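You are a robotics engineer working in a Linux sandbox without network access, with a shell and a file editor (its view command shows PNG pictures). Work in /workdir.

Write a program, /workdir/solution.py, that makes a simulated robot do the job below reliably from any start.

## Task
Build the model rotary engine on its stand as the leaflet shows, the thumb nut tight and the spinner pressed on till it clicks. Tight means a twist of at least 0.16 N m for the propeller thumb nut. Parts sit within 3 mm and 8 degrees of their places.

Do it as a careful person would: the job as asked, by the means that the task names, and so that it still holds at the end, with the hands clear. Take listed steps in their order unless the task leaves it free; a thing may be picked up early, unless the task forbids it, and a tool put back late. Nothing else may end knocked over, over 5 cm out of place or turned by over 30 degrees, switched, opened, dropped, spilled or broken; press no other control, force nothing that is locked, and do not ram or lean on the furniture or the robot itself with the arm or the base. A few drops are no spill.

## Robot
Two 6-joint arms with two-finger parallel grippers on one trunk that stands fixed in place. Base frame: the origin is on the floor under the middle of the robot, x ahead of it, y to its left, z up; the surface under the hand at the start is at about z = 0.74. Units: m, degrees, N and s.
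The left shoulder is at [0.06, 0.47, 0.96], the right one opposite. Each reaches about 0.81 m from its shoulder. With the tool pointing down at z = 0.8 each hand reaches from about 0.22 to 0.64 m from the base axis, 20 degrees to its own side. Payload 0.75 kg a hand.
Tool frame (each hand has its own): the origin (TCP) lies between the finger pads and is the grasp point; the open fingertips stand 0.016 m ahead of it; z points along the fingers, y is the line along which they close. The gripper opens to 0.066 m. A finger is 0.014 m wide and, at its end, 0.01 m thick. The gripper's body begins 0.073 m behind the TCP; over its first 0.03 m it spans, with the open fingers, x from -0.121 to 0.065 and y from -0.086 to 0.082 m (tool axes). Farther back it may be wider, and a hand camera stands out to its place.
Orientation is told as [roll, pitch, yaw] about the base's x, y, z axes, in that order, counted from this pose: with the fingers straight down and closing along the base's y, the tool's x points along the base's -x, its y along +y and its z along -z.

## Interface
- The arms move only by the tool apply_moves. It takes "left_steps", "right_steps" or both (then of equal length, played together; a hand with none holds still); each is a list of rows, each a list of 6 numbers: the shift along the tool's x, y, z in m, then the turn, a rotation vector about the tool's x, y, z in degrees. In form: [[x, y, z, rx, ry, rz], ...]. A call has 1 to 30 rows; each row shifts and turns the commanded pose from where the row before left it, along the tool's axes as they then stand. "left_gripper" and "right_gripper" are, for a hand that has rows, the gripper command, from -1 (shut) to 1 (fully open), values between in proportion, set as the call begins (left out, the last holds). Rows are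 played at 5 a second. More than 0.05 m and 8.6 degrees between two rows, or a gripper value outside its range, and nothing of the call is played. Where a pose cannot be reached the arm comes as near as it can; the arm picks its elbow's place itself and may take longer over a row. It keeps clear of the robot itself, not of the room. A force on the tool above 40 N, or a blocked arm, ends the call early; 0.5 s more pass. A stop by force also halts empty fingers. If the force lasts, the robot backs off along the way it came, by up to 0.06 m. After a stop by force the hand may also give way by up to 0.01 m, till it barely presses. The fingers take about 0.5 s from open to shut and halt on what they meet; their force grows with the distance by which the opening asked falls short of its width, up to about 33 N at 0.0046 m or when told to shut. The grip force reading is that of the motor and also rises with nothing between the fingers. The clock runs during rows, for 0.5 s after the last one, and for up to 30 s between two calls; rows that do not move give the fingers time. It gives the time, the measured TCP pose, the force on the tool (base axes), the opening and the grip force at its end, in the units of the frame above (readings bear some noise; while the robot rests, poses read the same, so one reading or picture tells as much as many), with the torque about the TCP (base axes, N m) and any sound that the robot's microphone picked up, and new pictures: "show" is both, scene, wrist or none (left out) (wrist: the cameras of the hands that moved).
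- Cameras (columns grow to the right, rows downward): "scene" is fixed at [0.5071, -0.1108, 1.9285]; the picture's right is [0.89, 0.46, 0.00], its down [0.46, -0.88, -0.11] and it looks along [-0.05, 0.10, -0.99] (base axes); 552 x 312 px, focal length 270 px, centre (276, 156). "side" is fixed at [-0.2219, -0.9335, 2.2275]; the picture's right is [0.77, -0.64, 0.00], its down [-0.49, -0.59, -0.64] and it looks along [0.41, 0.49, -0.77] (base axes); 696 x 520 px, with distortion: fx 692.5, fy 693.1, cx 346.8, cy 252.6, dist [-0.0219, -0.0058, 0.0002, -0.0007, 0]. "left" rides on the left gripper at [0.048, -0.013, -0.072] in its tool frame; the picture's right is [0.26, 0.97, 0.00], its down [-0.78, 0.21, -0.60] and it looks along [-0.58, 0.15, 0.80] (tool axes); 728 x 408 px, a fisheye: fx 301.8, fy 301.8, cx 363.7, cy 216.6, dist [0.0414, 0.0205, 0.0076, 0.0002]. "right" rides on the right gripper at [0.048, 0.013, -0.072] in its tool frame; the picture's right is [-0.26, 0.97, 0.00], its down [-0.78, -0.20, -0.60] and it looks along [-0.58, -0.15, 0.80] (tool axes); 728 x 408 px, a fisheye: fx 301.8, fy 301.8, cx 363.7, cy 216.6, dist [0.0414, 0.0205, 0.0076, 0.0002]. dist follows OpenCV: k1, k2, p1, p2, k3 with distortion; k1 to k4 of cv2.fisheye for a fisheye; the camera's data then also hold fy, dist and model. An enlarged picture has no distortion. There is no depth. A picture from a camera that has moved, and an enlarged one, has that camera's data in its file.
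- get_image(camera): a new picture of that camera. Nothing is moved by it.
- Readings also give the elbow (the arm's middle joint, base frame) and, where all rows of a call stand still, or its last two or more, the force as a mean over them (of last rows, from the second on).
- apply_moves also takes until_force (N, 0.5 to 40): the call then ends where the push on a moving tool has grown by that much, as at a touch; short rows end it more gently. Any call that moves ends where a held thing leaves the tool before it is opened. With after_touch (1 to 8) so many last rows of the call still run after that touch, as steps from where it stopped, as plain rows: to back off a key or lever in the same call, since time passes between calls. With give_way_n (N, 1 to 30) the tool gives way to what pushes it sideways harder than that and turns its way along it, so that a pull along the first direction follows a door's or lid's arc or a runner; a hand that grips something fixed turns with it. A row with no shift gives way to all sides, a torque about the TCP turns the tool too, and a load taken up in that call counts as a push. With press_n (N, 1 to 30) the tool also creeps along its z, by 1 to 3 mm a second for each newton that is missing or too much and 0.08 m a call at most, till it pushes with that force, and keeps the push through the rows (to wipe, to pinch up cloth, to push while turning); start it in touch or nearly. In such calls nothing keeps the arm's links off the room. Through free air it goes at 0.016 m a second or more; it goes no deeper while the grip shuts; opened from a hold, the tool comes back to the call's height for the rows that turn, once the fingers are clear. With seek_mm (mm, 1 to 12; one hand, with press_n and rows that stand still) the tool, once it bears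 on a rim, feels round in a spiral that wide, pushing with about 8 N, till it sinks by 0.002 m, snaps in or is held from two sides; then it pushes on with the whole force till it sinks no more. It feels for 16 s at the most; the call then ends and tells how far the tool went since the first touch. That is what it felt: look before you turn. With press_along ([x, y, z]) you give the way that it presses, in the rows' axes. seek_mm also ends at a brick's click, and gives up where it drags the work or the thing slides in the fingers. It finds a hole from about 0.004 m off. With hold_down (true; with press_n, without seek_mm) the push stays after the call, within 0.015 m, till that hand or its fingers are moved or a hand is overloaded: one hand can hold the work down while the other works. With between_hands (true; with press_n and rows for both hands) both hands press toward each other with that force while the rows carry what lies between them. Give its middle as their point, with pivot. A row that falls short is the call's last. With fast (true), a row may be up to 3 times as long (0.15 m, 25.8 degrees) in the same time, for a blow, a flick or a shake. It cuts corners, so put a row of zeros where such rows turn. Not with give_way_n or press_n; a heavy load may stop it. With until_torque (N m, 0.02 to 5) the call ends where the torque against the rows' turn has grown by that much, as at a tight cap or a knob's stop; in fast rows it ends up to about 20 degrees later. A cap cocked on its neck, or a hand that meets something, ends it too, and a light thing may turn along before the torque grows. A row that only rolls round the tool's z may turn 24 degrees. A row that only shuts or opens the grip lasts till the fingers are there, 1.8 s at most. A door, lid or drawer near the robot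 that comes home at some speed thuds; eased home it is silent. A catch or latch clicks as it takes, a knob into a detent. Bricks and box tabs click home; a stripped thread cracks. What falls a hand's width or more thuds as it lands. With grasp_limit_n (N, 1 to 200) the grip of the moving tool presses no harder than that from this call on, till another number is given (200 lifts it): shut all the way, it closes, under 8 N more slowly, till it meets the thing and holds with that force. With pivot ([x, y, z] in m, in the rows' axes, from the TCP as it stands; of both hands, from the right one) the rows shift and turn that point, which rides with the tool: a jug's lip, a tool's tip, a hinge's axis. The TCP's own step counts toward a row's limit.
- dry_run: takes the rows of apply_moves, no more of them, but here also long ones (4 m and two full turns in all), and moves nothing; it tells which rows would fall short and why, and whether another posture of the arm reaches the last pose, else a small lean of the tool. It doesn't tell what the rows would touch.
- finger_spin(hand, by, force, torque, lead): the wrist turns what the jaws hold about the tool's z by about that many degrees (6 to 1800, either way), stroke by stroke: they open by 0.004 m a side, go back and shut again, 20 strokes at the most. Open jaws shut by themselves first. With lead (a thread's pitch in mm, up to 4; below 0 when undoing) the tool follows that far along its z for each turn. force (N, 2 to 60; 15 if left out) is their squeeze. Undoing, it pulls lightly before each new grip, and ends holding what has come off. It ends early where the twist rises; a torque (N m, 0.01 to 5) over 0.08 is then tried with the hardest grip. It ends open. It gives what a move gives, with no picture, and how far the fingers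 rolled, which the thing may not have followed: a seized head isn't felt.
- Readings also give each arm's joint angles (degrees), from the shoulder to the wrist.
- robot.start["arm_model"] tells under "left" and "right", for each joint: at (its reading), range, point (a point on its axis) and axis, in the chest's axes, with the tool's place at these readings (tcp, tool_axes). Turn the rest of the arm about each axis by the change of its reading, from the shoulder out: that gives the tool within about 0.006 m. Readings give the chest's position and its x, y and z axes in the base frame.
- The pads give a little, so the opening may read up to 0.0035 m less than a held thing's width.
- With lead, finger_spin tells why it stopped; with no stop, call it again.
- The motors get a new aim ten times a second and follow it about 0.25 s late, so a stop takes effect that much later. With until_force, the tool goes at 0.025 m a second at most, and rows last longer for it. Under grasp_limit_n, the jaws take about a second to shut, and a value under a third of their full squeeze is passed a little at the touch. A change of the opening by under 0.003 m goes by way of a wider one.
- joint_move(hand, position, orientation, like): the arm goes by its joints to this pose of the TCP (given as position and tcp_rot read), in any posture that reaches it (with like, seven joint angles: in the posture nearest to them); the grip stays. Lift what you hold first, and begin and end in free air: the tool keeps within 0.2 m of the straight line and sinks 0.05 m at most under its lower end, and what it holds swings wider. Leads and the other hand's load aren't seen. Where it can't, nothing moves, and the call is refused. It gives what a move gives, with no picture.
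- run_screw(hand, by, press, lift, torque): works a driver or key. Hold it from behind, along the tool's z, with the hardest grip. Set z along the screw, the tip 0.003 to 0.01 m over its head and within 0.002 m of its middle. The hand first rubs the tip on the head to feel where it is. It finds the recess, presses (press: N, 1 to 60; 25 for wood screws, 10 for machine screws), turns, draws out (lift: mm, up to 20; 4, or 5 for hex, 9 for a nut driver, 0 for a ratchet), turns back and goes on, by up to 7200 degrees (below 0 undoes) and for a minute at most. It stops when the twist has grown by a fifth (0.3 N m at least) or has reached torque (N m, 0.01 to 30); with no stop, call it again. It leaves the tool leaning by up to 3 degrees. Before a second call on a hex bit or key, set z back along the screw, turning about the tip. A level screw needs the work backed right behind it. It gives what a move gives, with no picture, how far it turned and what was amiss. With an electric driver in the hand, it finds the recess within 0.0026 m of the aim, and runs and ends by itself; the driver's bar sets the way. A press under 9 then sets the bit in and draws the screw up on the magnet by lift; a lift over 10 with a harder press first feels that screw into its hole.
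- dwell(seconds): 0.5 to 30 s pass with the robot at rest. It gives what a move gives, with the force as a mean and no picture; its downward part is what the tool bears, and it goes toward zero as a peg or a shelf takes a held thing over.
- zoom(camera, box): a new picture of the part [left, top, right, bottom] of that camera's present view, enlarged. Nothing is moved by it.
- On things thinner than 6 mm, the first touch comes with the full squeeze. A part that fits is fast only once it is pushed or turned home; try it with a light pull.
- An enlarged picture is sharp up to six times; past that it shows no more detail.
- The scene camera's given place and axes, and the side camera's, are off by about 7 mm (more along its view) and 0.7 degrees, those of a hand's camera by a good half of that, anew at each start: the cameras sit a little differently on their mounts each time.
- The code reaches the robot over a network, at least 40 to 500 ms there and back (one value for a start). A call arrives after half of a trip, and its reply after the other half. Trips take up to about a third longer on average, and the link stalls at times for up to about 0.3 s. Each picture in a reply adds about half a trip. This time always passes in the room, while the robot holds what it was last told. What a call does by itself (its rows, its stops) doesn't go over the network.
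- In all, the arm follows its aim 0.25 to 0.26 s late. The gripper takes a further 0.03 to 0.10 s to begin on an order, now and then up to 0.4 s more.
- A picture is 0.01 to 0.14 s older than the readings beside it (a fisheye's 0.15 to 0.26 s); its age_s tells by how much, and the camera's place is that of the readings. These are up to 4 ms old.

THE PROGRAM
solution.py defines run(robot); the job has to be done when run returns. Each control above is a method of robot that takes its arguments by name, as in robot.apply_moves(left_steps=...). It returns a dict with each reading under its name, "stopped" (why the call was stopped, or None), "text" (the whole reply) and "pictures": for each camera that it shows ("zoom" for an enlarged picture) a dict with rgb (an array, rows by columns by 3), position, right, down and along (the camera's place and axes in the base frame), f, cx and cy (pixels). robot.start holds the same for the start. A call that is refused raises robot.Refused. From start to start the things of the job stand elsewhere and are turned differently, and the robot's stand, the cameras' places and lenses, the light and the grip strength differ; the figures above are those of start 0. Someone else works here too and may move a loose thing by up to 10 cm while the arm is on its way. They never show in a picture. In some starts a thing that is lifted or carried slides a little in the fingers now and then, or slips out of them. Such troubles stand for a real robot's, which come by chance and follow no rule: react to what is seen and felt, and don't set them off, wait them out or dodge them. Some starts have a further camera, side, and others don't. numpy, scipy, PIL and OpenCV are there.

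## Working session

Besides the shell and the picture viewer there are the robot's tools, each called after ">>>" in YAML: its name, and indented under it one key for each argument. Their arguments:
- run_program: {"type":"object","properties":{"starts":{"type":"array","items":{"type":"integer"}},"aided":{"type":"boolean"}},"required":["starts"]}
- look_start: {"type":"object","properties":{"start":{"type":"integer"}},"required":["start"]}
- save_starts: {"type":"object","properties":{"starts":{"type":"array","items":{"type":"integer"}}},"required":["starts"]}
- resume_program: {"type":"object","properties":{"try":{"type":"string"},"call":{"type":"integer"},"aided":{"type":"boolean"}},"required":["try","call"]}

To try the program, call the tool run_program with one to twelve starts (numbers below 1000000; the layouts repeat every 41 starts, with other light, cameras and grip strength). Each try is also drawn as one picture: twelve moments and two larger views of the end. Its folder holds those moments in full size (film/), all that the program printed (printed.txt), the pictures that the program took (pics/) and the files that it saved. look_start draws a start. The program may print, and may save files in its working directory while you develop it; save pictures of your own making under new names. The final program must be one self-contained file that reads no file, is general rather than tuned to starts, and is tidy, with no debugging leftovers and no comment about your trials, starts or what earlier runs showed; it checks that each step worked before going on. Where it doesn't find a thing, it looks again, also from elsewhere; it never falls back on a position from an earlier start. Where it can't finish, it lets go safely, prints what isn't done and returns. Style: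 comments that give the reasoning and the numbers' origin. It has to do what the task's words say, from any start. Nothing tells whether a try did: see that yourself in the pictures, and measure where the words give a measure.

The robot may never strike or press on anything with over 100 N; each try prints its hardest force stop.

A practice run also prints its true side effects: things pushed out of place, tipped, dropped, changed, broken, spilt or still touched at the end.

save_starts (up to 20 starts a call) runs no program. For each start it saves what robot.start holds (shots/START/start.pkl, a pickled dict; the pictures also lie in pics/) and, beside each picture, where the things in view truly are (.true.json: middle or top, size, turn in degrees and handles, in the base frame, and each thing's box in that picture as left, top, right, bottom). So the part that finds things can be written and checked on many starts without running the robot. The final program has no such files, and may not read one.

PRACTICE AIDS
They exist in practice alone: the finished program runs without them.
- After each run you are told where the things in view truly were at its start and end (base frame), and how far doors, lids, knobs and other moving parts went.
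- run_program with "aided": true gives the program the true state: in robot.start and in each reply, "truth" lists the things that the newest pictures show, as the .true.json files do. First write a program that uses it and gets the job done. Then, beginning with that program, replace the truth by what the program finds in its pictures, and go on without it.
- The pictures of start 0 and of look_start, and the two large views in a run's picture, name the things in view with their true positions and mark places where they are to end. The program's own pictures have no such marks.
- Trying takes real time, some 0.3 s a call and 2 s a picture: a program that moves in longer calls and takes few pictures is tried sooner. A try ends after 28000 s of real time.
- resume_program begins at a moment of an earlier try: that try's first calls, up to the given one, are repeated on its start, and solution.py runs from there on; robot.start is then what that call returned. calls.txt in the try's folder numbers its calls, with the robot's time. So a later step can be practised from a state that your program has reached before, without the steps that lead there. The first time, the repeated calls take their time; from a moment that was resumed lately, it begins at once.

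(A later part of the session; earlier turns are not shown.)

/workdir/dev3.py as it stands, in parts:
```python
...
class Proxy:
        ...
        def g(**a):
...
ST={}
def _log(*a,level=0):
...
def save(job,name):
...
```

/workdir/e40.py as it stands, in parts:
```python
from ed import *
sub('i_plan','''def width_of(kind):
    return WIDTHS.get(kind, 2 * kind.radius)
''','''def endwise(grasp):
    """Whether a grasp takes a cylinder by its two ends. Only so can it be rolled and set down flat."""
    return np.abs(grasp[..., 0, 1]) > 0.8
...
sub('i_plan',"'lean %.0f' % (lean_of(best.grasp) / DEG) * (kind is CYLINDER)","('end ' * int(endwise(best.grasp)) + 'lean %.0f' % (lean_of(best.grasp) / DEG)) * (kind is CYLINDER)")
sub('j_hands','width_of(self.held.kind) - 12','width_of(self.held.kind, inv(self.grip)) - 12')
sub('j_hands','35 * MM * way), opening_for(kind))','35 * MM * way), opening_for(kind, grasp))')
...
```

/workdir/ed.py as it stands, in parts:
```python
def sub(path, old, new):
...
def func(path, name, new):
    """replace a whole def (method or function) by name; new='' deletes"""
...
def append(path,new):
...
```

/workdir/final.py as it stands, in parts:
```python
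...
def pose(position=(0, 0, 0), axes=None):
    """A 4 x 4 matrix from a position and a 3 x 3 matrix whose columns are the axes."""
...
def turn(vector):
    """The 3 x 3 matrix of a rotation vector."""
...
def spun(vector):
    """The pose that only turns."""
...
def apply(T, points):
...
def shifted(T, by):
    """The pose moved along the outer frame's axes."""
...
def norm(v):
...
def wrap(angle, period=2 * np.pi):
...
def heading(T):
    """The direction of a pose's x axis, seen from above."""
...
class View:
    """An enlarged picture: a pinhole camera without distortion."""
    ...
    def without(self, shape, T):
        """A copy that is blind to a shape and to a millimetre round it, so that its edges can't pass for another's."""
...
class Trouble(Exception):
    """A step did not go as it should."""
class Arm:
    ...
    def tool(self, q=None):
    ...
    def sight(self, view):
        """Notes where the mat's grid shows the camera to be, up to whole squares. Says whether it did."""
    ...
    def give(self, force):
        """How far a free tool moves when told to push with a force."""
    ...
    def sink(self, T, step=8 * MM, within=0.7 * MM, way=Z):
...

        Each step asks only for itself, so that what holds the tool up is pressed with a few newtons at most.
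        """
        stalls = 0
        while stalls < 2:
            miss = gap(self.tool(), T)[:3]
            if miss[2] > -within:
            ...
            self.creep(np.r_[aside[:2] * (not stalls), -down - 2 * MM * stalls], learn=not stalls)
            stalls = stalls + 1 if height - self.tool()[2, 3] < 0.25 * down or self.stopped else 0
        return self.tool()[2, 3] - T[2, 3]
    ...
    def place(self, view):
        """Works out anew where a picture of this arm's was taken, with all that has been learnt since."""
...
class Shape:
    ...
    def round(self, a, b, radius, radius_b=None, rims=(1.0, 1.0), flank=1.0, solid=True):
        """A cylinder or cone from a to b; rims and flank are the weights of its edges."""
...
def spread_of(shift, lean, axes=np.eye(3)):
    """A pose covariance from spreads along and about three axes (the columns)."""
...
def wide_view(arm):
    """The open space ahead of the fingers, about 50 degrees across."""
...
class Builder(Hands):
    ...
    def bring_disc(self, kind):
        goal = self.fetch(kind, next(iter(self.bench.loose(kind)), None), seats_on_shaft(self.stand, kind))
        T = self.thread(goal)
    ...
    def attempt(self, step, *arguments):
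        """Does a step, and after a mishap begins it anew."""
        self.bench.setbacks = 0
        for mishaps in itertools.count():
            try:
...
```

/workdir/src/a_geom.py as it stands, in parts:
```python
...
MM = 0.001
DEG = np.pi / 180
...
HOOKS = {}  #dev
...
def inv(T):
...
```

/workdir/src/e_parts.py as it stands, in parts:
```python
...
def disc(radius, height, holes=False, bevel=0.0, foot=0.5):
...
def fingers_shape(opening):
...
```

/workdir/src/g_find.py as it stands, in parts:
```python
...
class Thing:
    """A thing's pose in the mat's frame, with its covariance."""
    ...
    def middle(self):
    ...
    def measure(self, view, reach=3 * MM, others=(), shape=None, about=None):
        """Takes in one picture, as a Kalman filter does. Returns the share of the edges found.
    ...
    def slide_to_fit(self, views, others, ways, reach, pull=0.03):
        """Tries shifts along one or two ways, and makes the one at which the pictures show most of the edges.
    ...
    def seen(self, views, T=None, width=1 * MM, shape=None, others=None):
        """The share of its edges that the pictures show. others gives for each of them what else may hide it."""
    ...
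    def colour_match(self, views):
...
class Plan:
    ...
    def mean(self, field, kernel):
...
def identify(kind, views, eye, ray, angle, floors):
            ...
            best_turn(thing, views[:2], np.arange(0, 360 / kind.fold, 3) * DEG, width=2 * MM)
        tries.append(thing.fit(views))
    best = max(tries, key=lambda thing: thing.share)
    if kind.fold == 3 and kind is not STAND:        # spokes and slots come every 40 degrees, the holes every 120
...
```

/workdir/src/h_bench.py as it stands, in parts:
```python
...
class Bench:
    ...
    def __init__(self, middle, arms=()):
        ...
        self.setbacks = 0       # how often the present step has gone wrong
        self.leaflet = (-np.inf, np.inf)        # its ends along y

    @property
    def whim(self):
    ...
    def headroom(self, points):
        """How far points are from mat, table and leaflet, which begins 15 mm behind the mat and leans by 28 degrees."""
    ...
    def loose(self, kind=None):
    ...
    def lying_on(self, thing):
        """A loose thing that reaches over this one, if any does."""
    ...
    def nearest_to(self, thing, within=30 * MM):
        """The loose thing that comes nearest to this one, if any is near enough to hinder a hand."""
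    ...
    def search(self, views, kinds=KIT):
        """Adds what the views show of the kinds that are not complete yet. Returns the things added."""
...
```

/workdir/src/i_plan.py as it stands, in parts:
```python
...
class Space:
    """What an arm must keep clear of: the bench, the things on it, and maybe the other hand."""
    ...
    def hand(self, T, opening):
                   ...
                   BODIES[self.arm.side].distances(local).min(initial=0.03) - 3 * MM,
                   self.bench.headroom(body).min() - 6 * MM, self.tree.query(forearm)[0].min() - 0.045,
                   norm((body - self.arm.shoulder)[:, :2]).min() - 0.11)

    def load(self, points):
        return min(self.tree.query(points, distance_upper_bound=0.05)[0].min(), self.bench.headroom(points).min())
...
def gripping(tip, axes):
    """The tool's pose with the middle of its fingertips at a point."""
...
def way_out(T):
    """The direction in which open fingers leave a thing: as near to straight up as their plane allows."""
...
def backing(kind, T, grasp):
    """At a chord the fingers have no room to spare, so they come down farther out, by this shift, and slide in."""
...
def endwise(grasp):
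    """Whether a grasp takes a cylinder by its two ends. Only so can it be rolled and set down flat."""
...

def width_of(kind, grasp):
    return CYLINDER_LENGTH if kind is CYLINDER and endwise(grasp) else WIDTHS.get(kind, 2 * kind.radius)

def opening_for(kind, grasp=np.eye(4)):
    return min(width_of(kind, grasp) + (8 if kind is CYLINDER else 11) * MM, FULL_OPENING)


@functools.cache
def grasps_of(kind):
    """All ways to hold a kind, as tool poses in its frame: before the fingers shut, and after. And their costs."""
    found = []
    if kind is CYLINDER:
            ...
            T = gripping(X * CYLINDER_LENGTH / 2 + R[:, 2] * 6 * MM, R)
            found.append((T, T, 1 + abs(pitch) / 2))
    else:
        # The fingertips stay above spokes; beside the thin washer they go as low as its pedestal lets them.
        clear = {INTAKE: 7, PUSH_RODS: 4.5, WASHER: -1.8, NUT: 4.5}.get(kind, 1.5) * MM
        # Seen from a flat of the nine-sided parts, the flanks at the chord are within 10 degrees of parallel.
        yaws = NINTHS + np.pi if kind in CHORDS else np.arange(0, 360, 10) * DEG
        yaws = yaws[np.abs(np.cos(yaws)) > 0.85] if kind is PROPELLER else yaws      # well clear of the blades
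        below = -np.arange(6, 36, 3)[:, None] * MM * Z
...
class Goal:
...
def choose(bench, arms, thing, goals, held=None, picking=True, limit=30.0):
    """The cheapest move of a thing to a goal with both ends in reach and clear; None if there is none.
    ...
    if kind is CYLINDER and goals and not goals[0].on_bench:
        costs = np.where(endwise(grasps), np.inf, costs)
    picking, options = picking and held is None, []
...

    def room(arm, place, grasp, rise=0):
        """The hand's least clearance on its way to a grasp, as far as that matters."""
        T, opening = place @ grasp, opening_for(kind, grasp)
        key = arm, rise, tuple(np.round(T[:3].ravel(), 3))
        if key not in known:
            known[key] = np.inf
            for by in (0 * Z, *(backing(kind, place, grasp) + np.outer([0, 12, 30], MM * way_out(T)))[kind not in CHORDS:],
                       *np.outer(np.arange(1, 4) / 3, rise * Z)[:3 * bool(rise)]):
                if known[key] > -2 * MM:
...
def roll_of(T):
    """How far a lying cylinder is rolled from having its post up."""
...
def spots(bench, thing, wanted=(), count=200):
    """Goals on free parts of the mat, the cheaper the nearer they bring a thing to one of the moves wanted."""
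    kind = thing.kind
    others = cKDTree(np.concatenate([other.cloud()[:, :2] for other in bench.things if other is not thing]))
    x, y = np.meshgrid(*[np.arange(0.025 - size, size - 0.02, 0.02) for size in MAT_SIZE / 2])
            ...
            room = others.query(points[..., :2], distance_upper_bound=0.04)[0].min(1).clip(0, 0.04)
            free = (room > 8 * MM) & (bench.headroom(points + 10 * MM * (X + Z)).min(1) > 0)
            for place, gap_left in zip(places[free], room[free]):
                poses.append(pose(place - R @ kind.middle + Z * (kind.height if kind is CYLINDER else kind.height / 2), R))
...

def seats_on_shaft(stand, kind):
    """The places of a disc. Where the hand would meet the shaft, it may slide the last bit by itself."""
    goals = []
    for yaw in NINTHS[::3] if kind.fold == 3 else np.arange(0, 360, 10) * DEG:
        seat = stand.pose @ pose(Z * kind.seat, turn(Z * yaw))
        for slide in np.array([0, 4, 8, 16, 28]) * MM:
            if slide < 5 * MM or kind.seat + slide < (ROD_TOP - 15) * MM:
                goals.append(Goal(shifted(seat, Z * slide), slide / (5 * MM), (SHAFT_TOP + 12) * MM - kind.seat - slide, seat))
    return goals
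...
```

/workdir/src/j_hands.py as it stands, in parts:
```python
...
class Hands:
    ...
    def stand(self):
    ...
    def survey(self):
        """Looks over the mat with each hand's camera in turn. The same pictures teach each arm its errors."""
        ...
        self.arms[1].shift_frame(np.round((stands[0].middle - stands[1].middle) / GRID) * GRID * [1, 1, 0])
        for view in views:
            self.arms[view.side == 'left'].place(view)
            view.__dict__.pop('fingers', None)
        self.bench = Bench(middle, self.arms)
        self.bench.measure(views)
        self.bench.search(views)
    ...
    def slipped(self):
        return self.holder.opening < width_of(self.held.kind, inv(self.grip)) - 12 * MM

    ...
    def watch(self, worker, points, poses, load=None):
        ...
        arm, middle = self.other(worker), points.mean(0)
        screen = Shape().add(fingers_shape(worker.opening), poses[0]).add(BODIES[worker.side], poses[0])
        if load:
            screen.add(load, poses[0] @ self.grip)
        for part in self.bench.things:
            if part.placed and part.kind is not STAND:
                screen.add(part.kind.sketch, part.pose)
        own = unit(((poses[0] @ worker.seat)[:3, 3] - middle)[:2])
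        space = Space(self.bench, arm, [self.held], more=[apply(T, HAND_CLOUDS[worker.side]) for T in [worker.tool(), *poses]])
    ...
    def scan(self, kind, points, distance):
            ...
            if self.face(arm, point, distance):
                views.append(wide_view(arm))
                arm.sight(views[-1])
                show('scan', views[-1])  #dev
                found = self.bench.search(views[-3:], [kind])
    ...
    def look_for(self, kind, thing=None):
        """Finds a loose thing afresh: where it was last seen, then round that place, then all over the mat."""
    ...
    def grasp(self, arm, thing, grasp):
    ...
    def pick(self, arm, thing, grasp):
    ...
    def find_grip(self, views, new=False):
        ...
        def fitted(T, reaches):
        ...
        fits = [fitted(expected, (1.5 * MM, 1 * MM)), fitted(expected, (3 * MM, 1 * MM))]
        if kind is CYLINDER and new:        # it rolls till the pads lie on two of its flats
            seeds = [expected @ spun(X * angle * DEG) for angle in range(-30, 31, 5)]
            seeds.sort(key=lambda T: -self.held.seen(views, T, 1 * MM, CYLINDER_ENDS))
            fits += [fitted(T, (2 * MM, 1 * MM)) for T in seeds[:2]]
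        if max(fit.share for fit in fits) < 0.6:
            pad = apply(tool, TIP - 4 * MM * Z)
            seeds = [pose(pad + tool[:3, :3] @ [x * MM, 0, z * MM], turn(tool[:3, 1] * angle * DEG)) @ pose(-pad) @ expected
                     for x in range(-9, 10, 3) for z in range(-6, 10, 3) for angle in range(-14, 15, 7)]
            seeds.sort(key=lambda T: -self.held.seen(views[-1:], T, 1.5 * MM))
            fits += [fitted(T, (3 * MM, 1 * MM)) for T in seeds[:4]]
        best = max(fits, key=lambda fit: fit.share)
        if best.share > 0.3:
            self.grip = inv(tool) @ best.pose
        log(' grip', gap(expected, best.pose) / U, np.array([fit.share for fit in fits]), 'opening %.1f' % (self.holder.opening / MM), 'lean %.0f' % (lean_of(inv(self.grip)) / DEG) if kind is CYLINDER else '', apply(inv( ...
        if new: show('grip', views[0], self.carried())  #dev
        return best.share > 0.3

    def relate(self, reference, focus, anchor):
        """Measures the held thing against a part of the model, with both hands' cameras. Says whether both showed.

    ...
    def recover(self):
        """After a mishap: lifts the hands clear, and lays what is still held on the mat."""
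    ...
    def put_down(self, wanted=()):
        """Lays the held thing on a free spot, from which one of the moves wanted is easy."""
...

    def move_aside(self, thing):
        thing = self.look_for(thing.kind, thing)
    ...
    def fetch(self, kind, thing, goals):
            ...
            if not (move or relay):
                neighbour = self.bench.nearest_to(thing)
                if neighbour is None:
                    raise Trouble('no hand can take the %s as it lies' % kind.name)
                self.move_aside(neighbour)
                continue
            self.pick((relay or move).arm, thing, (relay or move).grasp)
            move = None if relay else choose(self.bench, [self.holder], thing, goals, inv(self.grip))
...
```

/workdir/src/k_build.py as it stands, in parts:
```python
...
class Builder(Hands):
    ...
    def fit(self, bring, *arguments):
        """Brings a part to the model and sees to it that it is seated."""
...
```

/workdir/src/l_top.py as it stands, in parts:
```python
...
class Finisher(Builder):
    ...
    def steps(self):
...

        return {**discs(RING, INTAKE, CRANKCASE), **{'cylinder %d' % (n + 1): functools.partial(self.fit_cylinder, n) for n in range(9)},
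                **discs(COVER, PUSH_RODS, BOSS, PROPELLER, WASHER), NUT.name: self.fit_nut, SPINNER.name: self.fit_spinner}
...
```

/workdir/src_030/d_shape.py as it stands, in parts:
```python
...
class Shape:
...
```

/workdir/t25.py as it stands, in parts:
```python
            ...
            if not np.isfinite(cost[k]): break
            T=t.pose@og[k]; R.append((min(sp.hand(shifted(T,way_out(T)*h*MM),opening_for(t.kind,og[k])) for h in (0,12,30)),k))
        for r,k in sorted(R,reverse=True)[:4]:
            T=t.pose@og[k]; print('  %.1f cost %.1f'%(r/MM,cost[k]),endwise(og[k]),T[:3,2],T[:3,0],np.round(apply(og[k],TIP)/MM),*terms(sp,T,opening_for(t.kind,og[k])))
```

```bash
cd /workdir; cat > e41.py <<'E'
from ed import *
func('i_plan','width_of','''
def width_of(kind):
    return WIDTHS.get(kind, 2 * kind.radius)
''')
func('i_plan','opening_for','''
def opening_for(kind, grasp=np.eye(4)):
    """How far the fingers open round a thing. A cylinder that lies askew to them takes more room."""
    if kind is CYLINDER:
        sine = min(abs(grasp[0, 1]), 0.9)
        return min((width_of(kind) + 18 * MM * sine) / np.sqrt(1 - sine ** 2) + 8 * MM, FULL_OPENING)
    return min(width_of(kind) + 11 * MM, FULL_OPENING)
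''')
sub('j_hands','width_of(self.held.kind, inv(self.grip)) - 12','width_of(self.held.kind) - 12')
sub('i_plan','''            found.append((T, T, 1 + abs(pitch) / 2))
''','''            found.append((T, T, 1 + abs(pitch) / 2))
        # At the limit of reach the hand has no choice of direction, and the closing fingers swing the cylinder round.
        for flat, skew, pitch, flip in itertools.product(np.arange(-135, 136, 45) * DEG, (-45, -30, -15, 15, 30, 45),
                                                         (-52, -45, -37, -30, 30, 37, 45, 52), (0, np.pi)):
            before, after = (turn(X * flat) @ turn(Z * angle * DEG) @ turn(Y * pitch * DEG) @ HAND_DOWN @ turn(Z * flip) for angle in (skew, 0))
            found.append((*(gripping((X * 28 + R[:, 2] * 5.5) * MM, R) for R in (before, after)), 8 + abs(skew) / 5 + (pitch / 35) ** 2))
''')
sub('i_plan','''        costs = np.where(endwise(grasps), np.inf, costs)''','''        costs = np.where(np.abs(open_grasps[:, 0, 1]) > 0.2, np.inf, costs)     # only a square grasp serves for a slot''')
sub('j_hands','''        if kind is CYLINDER and new:        # it rolls till the pads lie on two of its flats
            seeds = [expected @ spun(X * angle * DEG) for angle in range(-30, 31, 5)]
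            seeds.sort(key=lambda T: -self.held.seen(views, T, 1 * MM, CYLINDER_ENDS))
            fits += [fitted(T, (2 * MM, 1 * MM)) for T in seeds[:2]]
        if max(fit.share for fit in fits) < 0.6:
            pad = apply(tool, TIP - 4 * MM * Z)
''','''        pad = apply(tool, TIP - 4 * MM * Z)
        if kind is CYLINDER and new:        # it rolls and swings till the pads lie on two of its flats
            seeds = [expected @ spun(X * angle * DEG) for angle in range(-30, 31, 5)]
            seeds.sort(key=lambda T: -self.held.seen(views, T, 1 * MM, CYLINDER_ENDS))
            fits += [fitted(T, (2 * MM, 1 * MM)) for T in seeds[:2]]
            skew = wrap(np.arctan2(*tool[1::-1, 1]) - heading(expected), 180 * DEG)
            swing = skew - np.sign(skew) * 90 * DEG
            if 10 * DEG < abs(swing) < 55 * DEG:
                seeds = [pose(pad, turn(Z * swing * share)) @ pose(-pad) @ expected @ pose(X * along * MM)
                         for share in np.arange(0.3, 1.1, 0.05) for along in (-4, -2, 0, 2, 4)]
                seeds.sort(key=lambda T: -self.held.seen(views, T, 1.5 * MM))
                fits += [fitted(T, (3 * MM, 1 * MM)) for T in seeds[:4]]
        if max(fit.share for fit in fits) < 0.6:
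''')
E
python3 e41.py; cat > t23.py <<'E'
from dev3 import *
HOOKS['log']=lambda *a,**k:print(*a)
for s,ck in ((410,'survey'),(411,'survey'),(432,'survey'),(432,'cylinder_5')):
    job,n=pickle.load(open('runs/030_start%d/ck_%s.pkl'%(s,ck),'rb')); b=job.bench
    c=job.stand.pose[:3,3]; print(s,c,b.leaflet,b.middle)
    for t in b.loose(CYLINDER):
        if t.middle[0]>0.59:
            t0=time.time(); print(t.middle/MM,heading(t.pose)/DEG); m=choose(b,job.arms,t,spots(b,t)); print(bool(m),time.time()-t0, m and m.grasp[0,1])
E
python3 t23.py
```

```text
410 [ 0.51  0.02 -0.  ] (np.float64(-0.19499999999999884), np.float64(0.26500000000000157)) [0.47 0.02 0.  ]
[599.03 104.68  10.5 ] 78.0
  choose cylinder left cost 1.5 end lean -23 z [ 0.   -0.38 -0.92] tip [30. -2. -6.] at [619. 149.  10.] roll 45 2
True 3.1924610137939453 -1.0
[599.42  26.99  10.5 ] -90.00000000000001
False 2.1340410709381104 None
411 [0.51 0.02 0.  ] (np.float64(-0.17499999999999882), np.float64(0.2850000000000016)) [0.47 0.02 0.  ]
[613.83  34.68  10.5 ] -106.0
  choose cylinder left cost 20.3 lean 35 z [ 0.5   0.5  -0.71] tip [31.  3. -4.] at [601.  59.  10.] roll 0 23
True 2.6351804733276367 -0.7071067811865475
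432 [ 0.55 -0.02 -0.  ] (np.float64(-0.5349999999999991), np.float64(0.20500000000000151)) [ 0.51 -0.02  0.  ]
[663.28 139.14  10.5 ] 80.0
  choose cylinder left cost 2.1 end lean -45 z [ 0.   -0.71 -0.71] tip [30. -4. -4.] at [541. 319.  10.] roll 45 3
True 2.3834073543548584 1.0
432 [ 0.54 -0.02 -0.  ] (np.float64(-0.5349999999999991), np.float64(0.20500000000000151)) [ 0.51 -0.02  0.  ]
[663.28 139.14  10.5 ] 80.0
  choose cylinder left cost 2.8 end lean -45 z [ 0.   -0.71 -0.71] tip [30. -4. -4.] at [641.  91.  10.] roll 0 3
True 3.7285735607147217 1.0
```

```bash
cd /workdir; sed -i 's/for r,k in sorted(R,reverse=True)\[:4\]/for r,k in sorted(R,reverse=True)[:6]/; s/,\*terms(sp,T,opening_for(t.kind,og\[k\])))/,*terms(sp,T,opening_for(t.kind,og[k])),np.round(arm.rough(T)\/DEG))/' t25.py; python3 t25.py
```

```text
410 right 0 [ 0.06 -0.47  0.21]
410 left 10 [0.06 0.47 0.21]
  -3.6 cost 17.6 False [ 0.39 -0.68 -0.62] [-0.31  0.53 -0.79] [32.  2. -3.] [-4.  3.  1.  8. 76.] [517. 129.  28.] [ 34.  60.  63.  67.  21. -82.]
  -5.3 cost 16.4 False [ 0.35 -0.61 -0.71] [-0.35  0.61 -0.71] [31.  2. -4.] [-3.  3. -5. 21. 88.] [516.  29.  87.] [ 35.  61.  56.  41.  25. -56.]
  -10.1 cost 15.7 False [ 0.3  -0.52 -0.8 ] [ 0.4  -0.69  0.6 ] [31.  2. -4.] [ -1.   3. -10.  13.  77.] [517.  28.  93.] [ 35.  64.  49.  23.  35. 141.]
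  -10.9 cost 15.9 False [ 0.3  -0.52 -0.8 ] [-0.4   0.69 -0.6 ] [31.  2. -4.] [ -1.   3. -11.  35.  74.] [518.  28.  93.] [ 36.  65.  46.  22.  36. -38.]
  -15.4 cost 16.4 False [ 0.35 -0.61 -0.71] [ 0.35 -0.61  0.71] [31.  2. -4.] [ -3.   3. -15. -10.  87.] [508. 164.  17.] [ 34.  61.  58.  43.  24. 121.]
  -16.2 cost 21.4 False [ 0.5  -0.5  -0.71] [ 0.5  -0.5   0.71] [31.  3. -4.] [ -3.   3. -16. -10.  66.] [516.  29.  87.] [ 38.  59.  63.  18.  13. 158.]
411 right 0 [ 0.06 -0.47  0.21]
411 left 25 [0.06 0.47 0.21]
  2.8 cost 19.4 False [ 0.34 -0.62 -0.71] [-0.34  0.62 -0.71] [31.  3. -4.] [ 3.  3.  5. 21. 89.] [519.  28.  88.] [ 31.  63.  54.  47.  28. -61.]
  0.2 cost 20.4 False [ 0.38 -0.69 -0.62] [-0.3   0.54 -0.79] [31.  3. -3.] [ 0.  3.  5.  8. 71.] [519.  28.  85.] [ 30.  61.  60.  70.  23. -85.]
  -1.5 cost 19.0 False [ 0.29 -0.53 -0.8 ] [ 0.39 -0.7   0.6 ] [30.  2. -4.] [ 3.  3. -1. 13. 90.] [532. 159.  28.] [ 32.  65.  46.  30.  37. 135.]
  -5.5 cost 4.2 True [ 0.56 -0.25 -0.79] [-0.76  0.22 -0.61] [31.  4. -5.] [ 9.  0. -6. 33. 22.] [518.  26.  84.] [ 40.  64.  48. -16.  31.  36.]
  -8.2 cost 4.1 True [ 0.56 -0.25 -0.79] [ 0.76 -0.22  0.61] [31.  4. -5.] [ 9.  0. -8.  9. 22.] [518.  26.  81.] [  41.   63.   51.  -17.   30. -143.]
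  -11.6 cost 4.6 True [ 0.65 -0.28 -0.7 ] [-0.68  0.19 -0.71] [31.  4. -4.] [  6.   1. -10.  20.  27.] [518.  26.  74.] [ 41.  61.  58. -34.  20.  54.]
```

```bash
cd /workdir; cat > e42.py <<'E'
from ed import *
func('h_bench','nearest_to','''
    def overshadowed(self, points, margin=0.0):
        """Whether the finished model would hang over a thing, given by its points, or hide it from the hands.

        The cylinders reach out 86 mm. To get behind the model, a hand has to lean right across it.
        """
        offsets = (points - self.all(STAND)[0].middle)[..., :2]
        x, y = np.moveaxis(offsets.mean(-2), -1, 0)
        return (norm(offsets).min(-1) < 86 * MM + margin) | (x > -30 * MM) & (np.abs(y) < 0.11 + margin)

    def model(self):
        """The shape of what has been built, without the stand."""
        shape = Shape()
        for part in self.things:
            if part.placed and part.kind is not STAND:
                shape.add(part.kind.sketch, part.pose, edges=False)
        return shape
''')
sub('h_bench','''        self.leaflet = (-np.inf, np.inf)        # its ends along y
''','''        self.leaflet = (-np.inf, np.inf)        # its ends along y
        self.reserved = np.zeros((0, 3))        # where a hand is to go, so that nothing is laid there
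''')
sub('i_plan','''[other.cloud()[:, :2] for other in bench.things if other is not thing]))''','''[other.cloud() for other in bench.things if other is not thing] + [bench.reserved])[:, :2])''')
sub('i_plan','''(bench.headroom(points + 10 * MM * (X + Z)).min(1) > 0)
''','''(bench.headroom(points + 10 * MM * (X + Z)).min(1) > 0) & ~bench.overshadowed(points, 8 * MM)
''')
sub('j_hands','''        screen = Shape().add(fingers_shape(worker.opening), poses[0]).add(BODIES[worker.side], poses[0])
        if load:
            screen.add(load, poses[0] @ self.grip)
        for part in self.bench.things:
            if part.placed and part.kind is not STAND:
                screen.add(part.kind.sketch, part.pose)
''','''        screen = self.bench.model().add(fingers_shape(worker.opening), poses[0]).add(BODIES[worker.side], poses[0])
        if load:
            screen.add(load, poses[0] @ self.grip)
''')
sub('j_hands','''        for view in views:
            arm.place(view)
        self.bench.things.remove(thing)
''','''        for view in views:
            arm.place(view)
        views = [view.without(self.bench.model(), np.eye(4)) for view in views]
        self.bench.things.remove(thing)
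''')
sub('j_hands','''                views.append(wide_view(arm))
                arm.sight(views[-1])
''','''                view = wide_view(arm)
                arm.sight(view)
                views.append(view.without(self.bench.model(), np.eye(4)))
''')
func('j_hands','move_aside','''
    def make_room(self, thing, depth=2):
        """Moves away a loose thing that keeps the hands from this one."""
        bare = copy.copy(self.bench)
        bare.things = [other for other in self.bench.things if other is thing or other not in self.bench.loose()]
        move = choose(bare, self.arms, thing, spots(self.bench, thing)) if depth else None
        if move:
            T, opening = thing.pose @ move.grasp, opening_for(thing.kind, move.grasp)
            hand = apply(T, HAND_CLOUDS[move.arm.side])
            for other in self.bench.loose():
                bare.things = [other]
                if other is not thing and Space(bare, move.arm).approach(T, opening, backing(thing.kind, thing.pose, move.grasp)) < 0.5 * MM:
                    self.bench.reserved = hand[hand[:, 2] < 40 * MM]
                    return self.move_aside(other, depth - 1)
        raise Trouble('no hand can take the %s as it lies' % thing.kind.name)

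    def move_aside(self, thing, depth=2):
        """Lays a thing on a free spot, after whatever is in the way of that."""
        for _ in range(5):
            thing = self.look_for(thing.kind, thing)
            upper = depth and self.bench.lying_on(thing)
            move = None if upper else choose(self.bench, self.arms, thing, spots(self.bench, thing))
            if move:
                self.pick(move.arm, thing, move.grasp)
                return self.put_down()
            if upper:
                self.move_aside(upper, depth - 1)
            else:
                self.make_room(thing, depth)
        raise Trouble('the %s is in the way and stays hemmed in' % thing.kind.name)

    def clear_site(self):
        """Moves away what the model would overshadow. If that keeps failing, the building gets its chance without."""
        for _ in range(9 if self.bench.setbacks < 3 else 0):
            things = [thing for thing in self.bench.loose() if thing.kind not in (RING, INTAKE) and self.bench.overshadowed(thing.cloud())]
            if not things:
                break
            self.move_aside(max(things, key=lambda thing: norm(thing.middle - self.stand.middle)))
''')
sub('j_hands','''                neighbour = self.bench.nearest_to(thing)
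                if neighbour is None:
                    raise Trouble('no hand can take the %s as it lies' % kind.name)
                self.move_aside(neighbour)
                continue
''','''                self.make_room(thing)
                continue
''')
sub('i_plan','''    def load(self, points):''','''    def approach(self, T, opening, back, rise=0.0):
        """The hand's least clearance on its way to a grasp and away from it, as far as that matters."""
        least = np.inf
        for by in (0 * Z, *(back + np.outer([0, 12, 30], MM * way_out(T)))[not back.any():], *np.outer(np.arange(1, 4) / 3, rise * Z)[:3 * bool(rise)]):
            if least > -2 * MM:
                least = min(least, self.hand(shifted(T, by), opening))
        return least

    def load(self, points):''')
func('i_plan','room','''
    def room(arm, place, grasp, rise=0):
        T = place @ grasp
        key = arm, rise, tuple(np.round(T[:3].ravel(), 3))
        if key not in known:
            known[key] = spaces[arm].approach(T, opening_for(kind, grasp), backing(kind, place, grasp), rise)
        return known[key]
''')
sub('k_build','''        self.bench.setbacks = 0
''','''        self.bench.setbacks, self.bench.reserved = 0, np.zeros((0, 3))
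''')
sub('l_top','''        return {**discs(RING, INTAKE, CRANKCASE), **{''','''        return {'room round the stand': self.clear_site, **discs(RING, INTAKE, CRANKCASE),
                **{''')
sub('i_plan','''def seats_on_shaft(stand, kind):
    """The places of a disc. Where the hand would meet the shaft, it may slide the last bit by itself."""
    goals = []
    for yaw in NINTHS[::3] if kind.fold == 3 else np.arange(0, 360, 10) * DEG:
        seat = stand.pose @ pose(Z * kind.seat, turn(Z * yaw))
''','''def seats_on_shaft(bench, kind):
    """The places of a disc. Where the hand would meet the shaft, it may slide the last bit by itself."""
    goals = []
    for yaw in NINTHS[::3] if kind.fold == 3 else np.arange(0, 360, 10) * DEG:
        seat = bench.all(STAND)[0].pose @ pose(Z * kind.seat, turn(Z * yaw))
        # The propeller's blades should not hang over what is still to be fetched.
        places = np.abs([apply(inv(seat), thing.middle)[:2] for thing in bench.loose() if thing.kind is not PROPELLER] or [[1, 1]])
        shade = 60 * np.maximum(0.11 - norm(np.maximum(places - [0.13, 0], 0)).min(), 0) * (kind is PROPELLER)
''')
sub('i_plan','slide / (5 * MM), (SHAFT_TOP','shade + slide / (5 * MM), (SHAFT_TOP')
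sub('k_build','seats_on_shaft(self.stand, kind)','seats_on_shaft(self.bench, kind)')
E
python3 e42.py; sed -n 1,30p src/d_shape.py; ./lg.sh "030*start412" 2 '' | awk -F'|' '($1>=290 && $1<=300)' | cut -c1-150; cat > t26.py <<'E'
from dev3 import *
for s in (412,423,449):
    L=pickle.load(open('runs/030_start%d/views.pkl'%s,'rb'))
    for i,d in enumerate(L):
        if d['tag'] in('before','inspect') and d['things'] and d['things'][0][0]=='spinner':
            v=View.__new__(View); v.__dict__.update(d); v._slopes={}; v.blind=None; v.rgb=cv2.imread(d['file'])[...,::-1].copy()
            t=Thing(SPINNER,d['things'][0][1],None); print(s,i,d['tag'],np.round(t.pose[:3,3]/MM,1),'%.2f %.2f'%(t.colour_match([v]),t.seen([v])))
E
python3 t26.py; python3 pv.py '030*start449' 4 0.5 528-531
```

```text
from c_arm import *

# ---------------------------------------------------------------- edge models, and fitting them to pictures


def square_to(axis):
    """Two unit vectors square to an axis and to each other."""
    u = unit(np.cross(axis, Y if abs(axis[1]) < 0.9 else X))
    return u, np.cross(axis, u)


class Shape:
    """A thing as the camera sees it: its sharp edges, its round flanks, and convex solids that hide what is behind.

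    The methods that build it take millimetres.
    """

    def __init__(self):
        self.points, self.tangents, self.weights = np.zeros((0, 3)), np.zeros((0, 3)), np.zeros(0)
        self.flanks = []        # both ends, both radii, weight
        self.solids = []        # planes (outward normal, offset), middle, radius, corners

    def _edge(self, points, tangents, weight):
        self.points = np.r_[self.points, points * MM]
        self.tangents = np.r_[self.tangents, unit(tangents)]
        self.weights = np.r_[self.weights, np.full(len(points), weight)]

    def circle(self, centre, radius, axis=Z, weight=1.0, count=None):
        count = count or int(np.clip(4 * radius, 16, 120))
        u, v = square_to(axis)
290|421 bearings left True [0.48 0.17 -0.09 -0.02 -0.04 -0.] [0.23 -0.06 -0.23 -0.03 0. -0.]
290|421 pic 58 bearings
292|422 before [0.24 0.16 0.1 -0.04 -0.07 0.1] share 0.61
292|422 pic 59 before
294|424 sink [-5.77 3.23 12.47 0.13 -0.36 0.01] 
295|425 sink [-2.16 1. 3.9 -0.25 0.32 0.02] 
296|425 sink [-0.96 0.95 2.61 -0.27 0.38 0.07] 
297|426 sink [-0.65 1.03 2.39 -0.29 0.43 0.11] 
298|427 !! [] stopped in row 1 (left hand): the force on the tool passed its limit at 41 N (the readings are from after the stop); the commanded pose 
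298|427 sink [-0.85 1.12 2.49 -0.41 0.52 0.34] stopped in row 1 (left hand): the force on the tool passed its limit at 41 N (the readings are from aft
298|427 TROUBLE the left arm was stopped: stopped in row 1 (left hand): the force on the tool passed its limit at 41 N (the readings are from after th
412 710 inspect [ 369.3 -386.9    0.7] 1.60 0.77
412 711 inspect [ 369.3 -386.9    0.7] 1.60 0.65
412 713 before [ 369.3 -386.5    0.5] 1.60 0.71
423 602 inspect [ 417.2 -326.4   -0.8] 1.60 0.72
423 603 inspect [ 417.2 -326.4   -0.8] 1.60 0.66
423 605 before [ 417.3 -327.7   -0.6] 1.44 0.73
449 488 inspect [ 622.9 -185.2   -0.7] 1.60 0.26
449 489 inspect [ 622.9 -185.2   -0.7] 1.56 0.38
449 491 before [ 622.8 -185.3   -0.7] 0.25 0.26
449 498 inspect [ 621.  -182.5   -0.1] 1.60 0.41
449 499 inspect [ 621.  -182.5   -0.1] 1.60 0.17
449 501 before [ 621.3 -182.4   -0.1] 1.60 0.17
449 508 inspect [ 623.1 -185.6   -0.1] 1.60 0.22
449 509 inspect [ 623.1 -185.6   -0.1] 1.40 0.40
449 511 before [ 623.7 -185.2   -0.1] 0.87 0.22
449 518 inspect [ 621.4 -182.5   -0.6] 1.60 0.41
449 519 inspect [ 621.4 -182.5   -0.6] 1.60 0.18
449 521 before [ 619.6 -182.1   -0.9] 1.60 0.37
449 528 inspect [ 621.4 -182.5   -0.6] 1.60 0.42
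449 529 inspect [ 621.4 -182.5   -0.6] 1.60 0.17
449 531 before [ 619.7 -183.3   -0.9] 1.60 0.38
449 538 inspect [ 620.8 -182.7   -0.2] 1.60 0.40
449 539 inspect [ 620.8 -182.7   -0.2] 1.60 0.16
449 541 before [ 621.  -184.1   -0.2] 1.60 0.28
```

View /workdir/v/a.png

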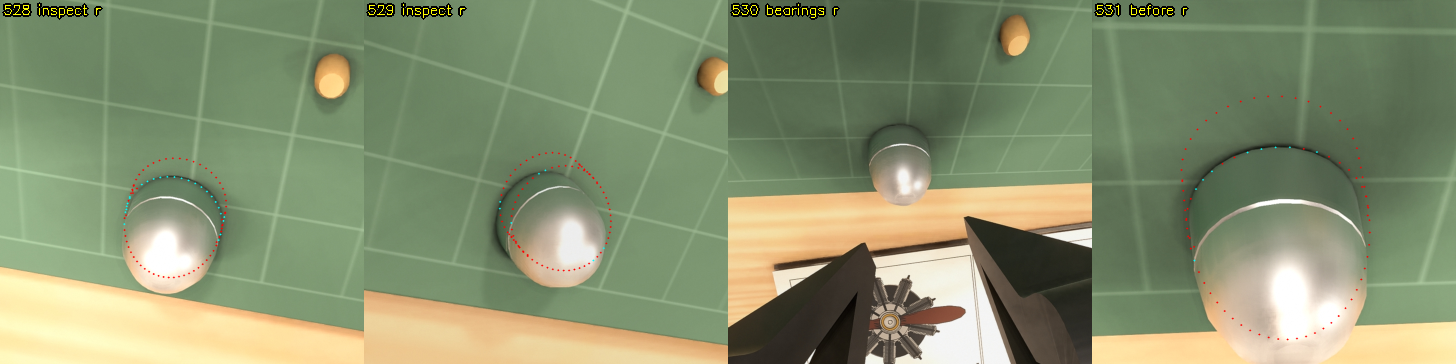

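```bash
cd /workdir; cat > e43.py <<'E'
from ed import *
sub('g_find','''        tries.append(thing.fit(views))
''','''        if kind is SPINNER:     # the glint lies to the side of the lamps
            thing.slide_to_fit(views, [()] * len(views), np.array([X, Y]), 8 * MM)
        tries.append(thing.fit(views, (2 if kind is SPINNER else 4) * MM))
''')
sub('c_arm','''        stalls = 0
        while stalls < 2:
''','''        stalls, owed = 0, 0.0
        while stalls < 2 and owed < self.give(10 * Z)[2]:
''')
sub('c_arm','''            stalls = stalls + 1 if height''','''            owed += down + 2 * MM * stalls - (height - self.tool()[2, 3])
            stalls = stalls + 1 if height''')
sub('c_arm','''        Each step asks only for itself, so that what holds the tool up is pressed with a few newtons at most.''','''        Each step asks only for itself, and what the tool has not followed may add up to about 10 N at most.''')
sub('i_plan','''self.tree.query(forearm)[0].min() - 0.045,
                   norm((body - self.arm.shoulder)[:, :2]).min() - 0.11)
''','''self.tree.query(forearm)[0].min() - 0.045)
''')
sub('i_plan','''        least = np.inf
        for by in''','''        least = norm((apply(T, BODY_CORNERS[self.arm.side]) - self.arm.shoulder)[:, :2]).min() - 0.11      # to the arm's own foot
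        for by in''')
E
python3 e43.py; cat > t27.py <<'E'
from dev3 import *
HOOKS['log']=lambda *a,**k:0
for s in (412,423,449):
    L=pickle.load(open('runs/030_start%d/views.pkl'%s,'rb')); job,n=pickle.load(open('runs/030_start%d/ck_washer.pkl'%s,'rb')); b=job.bench
    def V(i):
        d=L[i]; v=View.__new__(View); v.__dict__.update(d); v._slopes={}; v.blind=None; v.rgb=cv2.imread(d['file'])[...,::-1].copy(); return v
    for i,d in enumerate(L):
        if d['tag']=='before' and d['things'][0][0]=='spinner':
            b.things=[t for t in b.things if t.kind is not SPINNER]; t0=time.time()
            f=b.search([V(i-3).without(b.model(),np.eye(4)),V(i-2).without(b.model(),np.eye(4))],[SPINNER]); t=f[0]; p=t.pose[:3,3]/MM
            t.spread=spread_of([1.5 * MM, 1.5 * MM, 0.5 * MM], np.array([0.5, 0.5, 1]) * DEG)
            print(s,i,p,'%.2f %.2f'%(t.share,t.measure(V(i),3*MM)),t.pose[:3,3]/MM,'%.1fs'%(time.time()-t0))
E
python3 t27.py
cat > x1.py <<'E'
import sys; sys.path.insert(0,'/workdir')
from dev3 import *
import l_top, dev3
l_top.save=save
@guarded
def run(robot):
    HOOKS['log']=dev3._log; HOOKS['show']=dev3._show
    ST['robot']=Proxy(robot); job=Finisher(ST['robot']); job.survey(); save(job,'survey')
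    job.attempt(job.clear_site); save(job,'site')
    b=job.bench
    def roll(t,want):
        t=job.look_for(CYLINDER,t)
        goals=[g for g in spots(b,t,count=600) if abs(roll_of(g.pose)-want*DEG)<5*DEG][:60]
        m=choose(b,job.arms,t,goals); job.pick(m.arm,t,m.grasp)
        import j_hands; old=j_hands.spots; j_hands.spots=lambda *a,**k:goals
        try: job.put_down()
        finally: j_hands.spots=old
        return t
    t=sorted(b.loose(CYLINDER),key=lambda t:norm(t.middle-[.4,.3,0]))[0]
    for want in (45,-45,-90,0,45):
        try: dev3._log('WANT',want); t=roll(t,want)
        except Trouble as e: dev3._log('TROUBLE',e); job.recover(); t=min(b.loose(CYLINDER),key=lambda x:norm(x.middle-t.middle))
    job.look_for(CYLINDER,t)
    for k in (COVER,):
        job.attempt(lambda:job.move_aside(b.loose(k)[0]))
    job.stand_back()
E
cp x1.py solution.py; (nohup sh -c 'for i in $(seq 1 40); do top -b -n 1 | head -12 | tail -10; sleep 20; done' > v/top.txt 2>&1 &)
```

```text
412 713 [ 369.32 -386.9     0.68] 0.66 0.64 [ 369.32 -386.51    0.49] 0.6s
423 605 [ 417.6 -326.6    0.3] 0.71 0.59 [ 417.3  -326.79    0.13] 0.7s
449 491 [ 624.72 -182.85    0.99] 0.73 0.75 [ 624.81 -182.93    0.78] 0.5s
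449 501 [ 624.9  -182.65    0.87] 0.75 0.81 [ 625.09 -182.64    0.75] 0.7s
449 511 [ 624.89 -182.62    0.85] 0.75 0.72 [ 625.13 -182.71    0.75] 0.6s
449 521 [ 625.03 -182.69    0.71] 0.77 0.75 [ 625.28 -182.86    0.61] 0.6s
449 531 [ 625.09 -182.71    0.89] 0.76 0.75 [ 625.01 -182.95    0.72] 0.8s
449 541 [ 625.16 -182.83    0.97] 0.76 0.78 [ 624.88 -182.88    0.73] 0.8s
```

>>> run_program:
  starts: [451,452]
  aided: true

```text
start 451: the program ran to its end; ended at 711 s after 422 calls; force stops 0; side effects: none; picture: runs/031_start451/film.png
truly, at the start (base frame, m): mounting ring middle [0.612, 0.283, 0.755], turned -115.0 degrees; intake pipe ring middle [0.572, 0.431, 0.757], turned 118.0 degrees; crankcase middle [0.469, -0.242, 0.759], turned -31.0 degrees; finned cylinder middle [0.5, 0.292, 0.763], turned -153.0 degrees; finned cylinder middle [0.421, 0.149, 0.763], turned -177.0 degrees; finned cylinder middle [0.32, 0.322, 0.763], turned 128.0 degrees; finned cylinder middle [0.534, 0.226, 0.763], turned 93.0 degrees; finned cylinder middle [0.598, 0.108, 0.763], turned 78.0 degrees; finned cylinder middle [0.598, 0.032, 0.763], turned -89.0 degrees; finned cylinder middle [0.403, 0.42, 0.763], turned -7.0 degrees; finned cylinder middle [0.303, 0.194, 0.763], turned 7.0 degrees; finned cylinder middle [0.504, 0.158, 0.763], turned -66.0 degrees; crankcase cover middle [0.466, -0.094, 0.754], turned 168.0 degrees; push rod ring middle [0.65, -0.318, 0.756], turned 156.0 degrees; propeller boss middle [0.411, -0.42, 0.75], turned -43.0 degrees; wooden propeller middle [0.342, 0.025, 0.765], turned -90.0 degrees
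truly, at the end (base frame, m): mounting ring middle [0.612, 0.283, 0.755], turned -115.0 degrees; intake pipe ring middle [0.572, 0.431, 0.757], turned 118.0 degrees; crankcase middle [0.469, -0.242, 0.759], turned -31.0 degrees; finned cylinder middle [0.501, 0.292, 0.763], turned -153.0 degrees; finned cylinder middle [0.421, 0.149, 0.763], turned -177.0 degrees; finned cylinder middle [0.4, 0.267, 0.762], turned 123.0 degrees; finned cylinder middle [0.534, 0.226, 0.763], turned 93.0 degrees; finned cylinder middle [0.6, 0.159, 0.763], turned 60.0 degrees; finned cylinder middle [0.598, 0.032, 0.763], turned -89.0 degrees; finned cylinder middle [0.403, 0.42, 0.763], turned -7.0 degrees; finned cylinder middle [0.303, 0.194, 0.763], turned 7.0 degrees; finned cylinder middle [0.504, 0.158, 0.763], turned -66.0 degrees; crankcase cover middle [0.455, -0.101, 0.754], turned 150.0 degrees; push rod ring middle [0.65, -0.318, 0.756], turned 156.0 degrees; propeller boss middle [0.411, -0.42, 0.75], turned -43.0 degrees; wooden propeller middle [0.342, 0.025, 0.765], turned -90.0 degrees

start 452: the program ran to its end; ended at 399 s after 247 calls; force stops 0; side effects: none; picture: runs/031_start452/film.png
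truly, at the start (base frame, m): mounting ring middle [0.605, 0.138, 0.755], turned 4.0 degrees; intake pipe ring middle [0.576, 0.407, 0.757], turned -101.0 degrees; crankcase middle [0.545, -0.197, 0.759], turned 2.0 degrees; finned cylinder middle [0.437, 0.344, 0.763], turned -3.0 degrees; finned cylinder middle [0.318, 0.232, 0.763], turned -133.0 degrees; finned cylinder middle [0.511, 0.146, 0.763], turned 39.0 degrees; finned cylinder middle [0.365, 0.459, 0.763], turned 98.0 degrees; finned cylinder middle [0.419, 0.131, 0.763], turned 60.0 degrees; finned cylinder middle [0.378, 0.302, 0.763], turned 88.0 degrees; finned cylinder middle [0.404, 0.381, 0.763], turned -4.0 degrees; finned cylinder middle [0.497, 0.277, 0.763], turned 180.0 degrees; finned cylinder middle [0.613, 0.041, 0.763], turned -105.0 degrees; crankcase cover middle [0.446, -0.133, 0.754], turned -32.0 degrees; push rod ring middle [0.647, -0.332, 0.756], turned -95.0 degrees; propeller boss middle [0.482, -0.309, 0.754], turned 44.0 degrees; wooden propeller middle [0.342, 0.025, 0.765], turned -90.0 degrees
truly, at the end (base frame, m): mounting ring middle [0.605, 0.138, 0.755], turned 4.0 degrees; intake pipe ring middle [0.576, 0.407, 0.757], turned -101.0 degrees; crankcase middle [0.545, -0.197, 0.759], turned 2.0 degrees; finned cylinder middle [0.437, 0.344, 0.763], turned -3.0 degrees; finned cylinder middle [0.318, 0.232, 0.763], turned -133.0 degrees; finned cylinder middle [0.511, 0.146, 0.763], turned 39.0 degrees; finned cylinder middle [0.365, 0.459, 0.763], turned 98.0 degrees; finned cylinder middle [0.419, 0.131, 0.763], turned 60.0 degrees; finned cylinder middle [0.414, 0.215, 0.759], turned -148.0 degrees; finned cylinder middle [0.404, 0.381, 0.763], turned -4.0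 degrees; finned cylinder middle [0.497, 0.277, 0.763], turned 180.0 degrees; finned cylinder middle [0.614, 0.26, 0.763], turned -60.0 degrees; crankcase cover middle [0.446, -0.133, 0.754], turned -32.0 degrees; push rod ring middle [0.647, -0.332, 0.756], turned -95.0 degrees; propeller boss middle [0.482, -0.309, 0.754], turned 44.0 degrees; wooden propeller middle [0.342, 0.025, 0.765], turned -90.0 degrees
   try: dev3._log('WANT',want); t=roll(t,want)
                                   ~~~~^^^^^^^^
  File "solution.py", line 14, in roll
    m=choose(b,job.arms,t,goals); job.pick(m.arm,t,m.grasp)
                                           ^^^^^
AttributeError: 'NoneType' object has no attribute 'arm'
```

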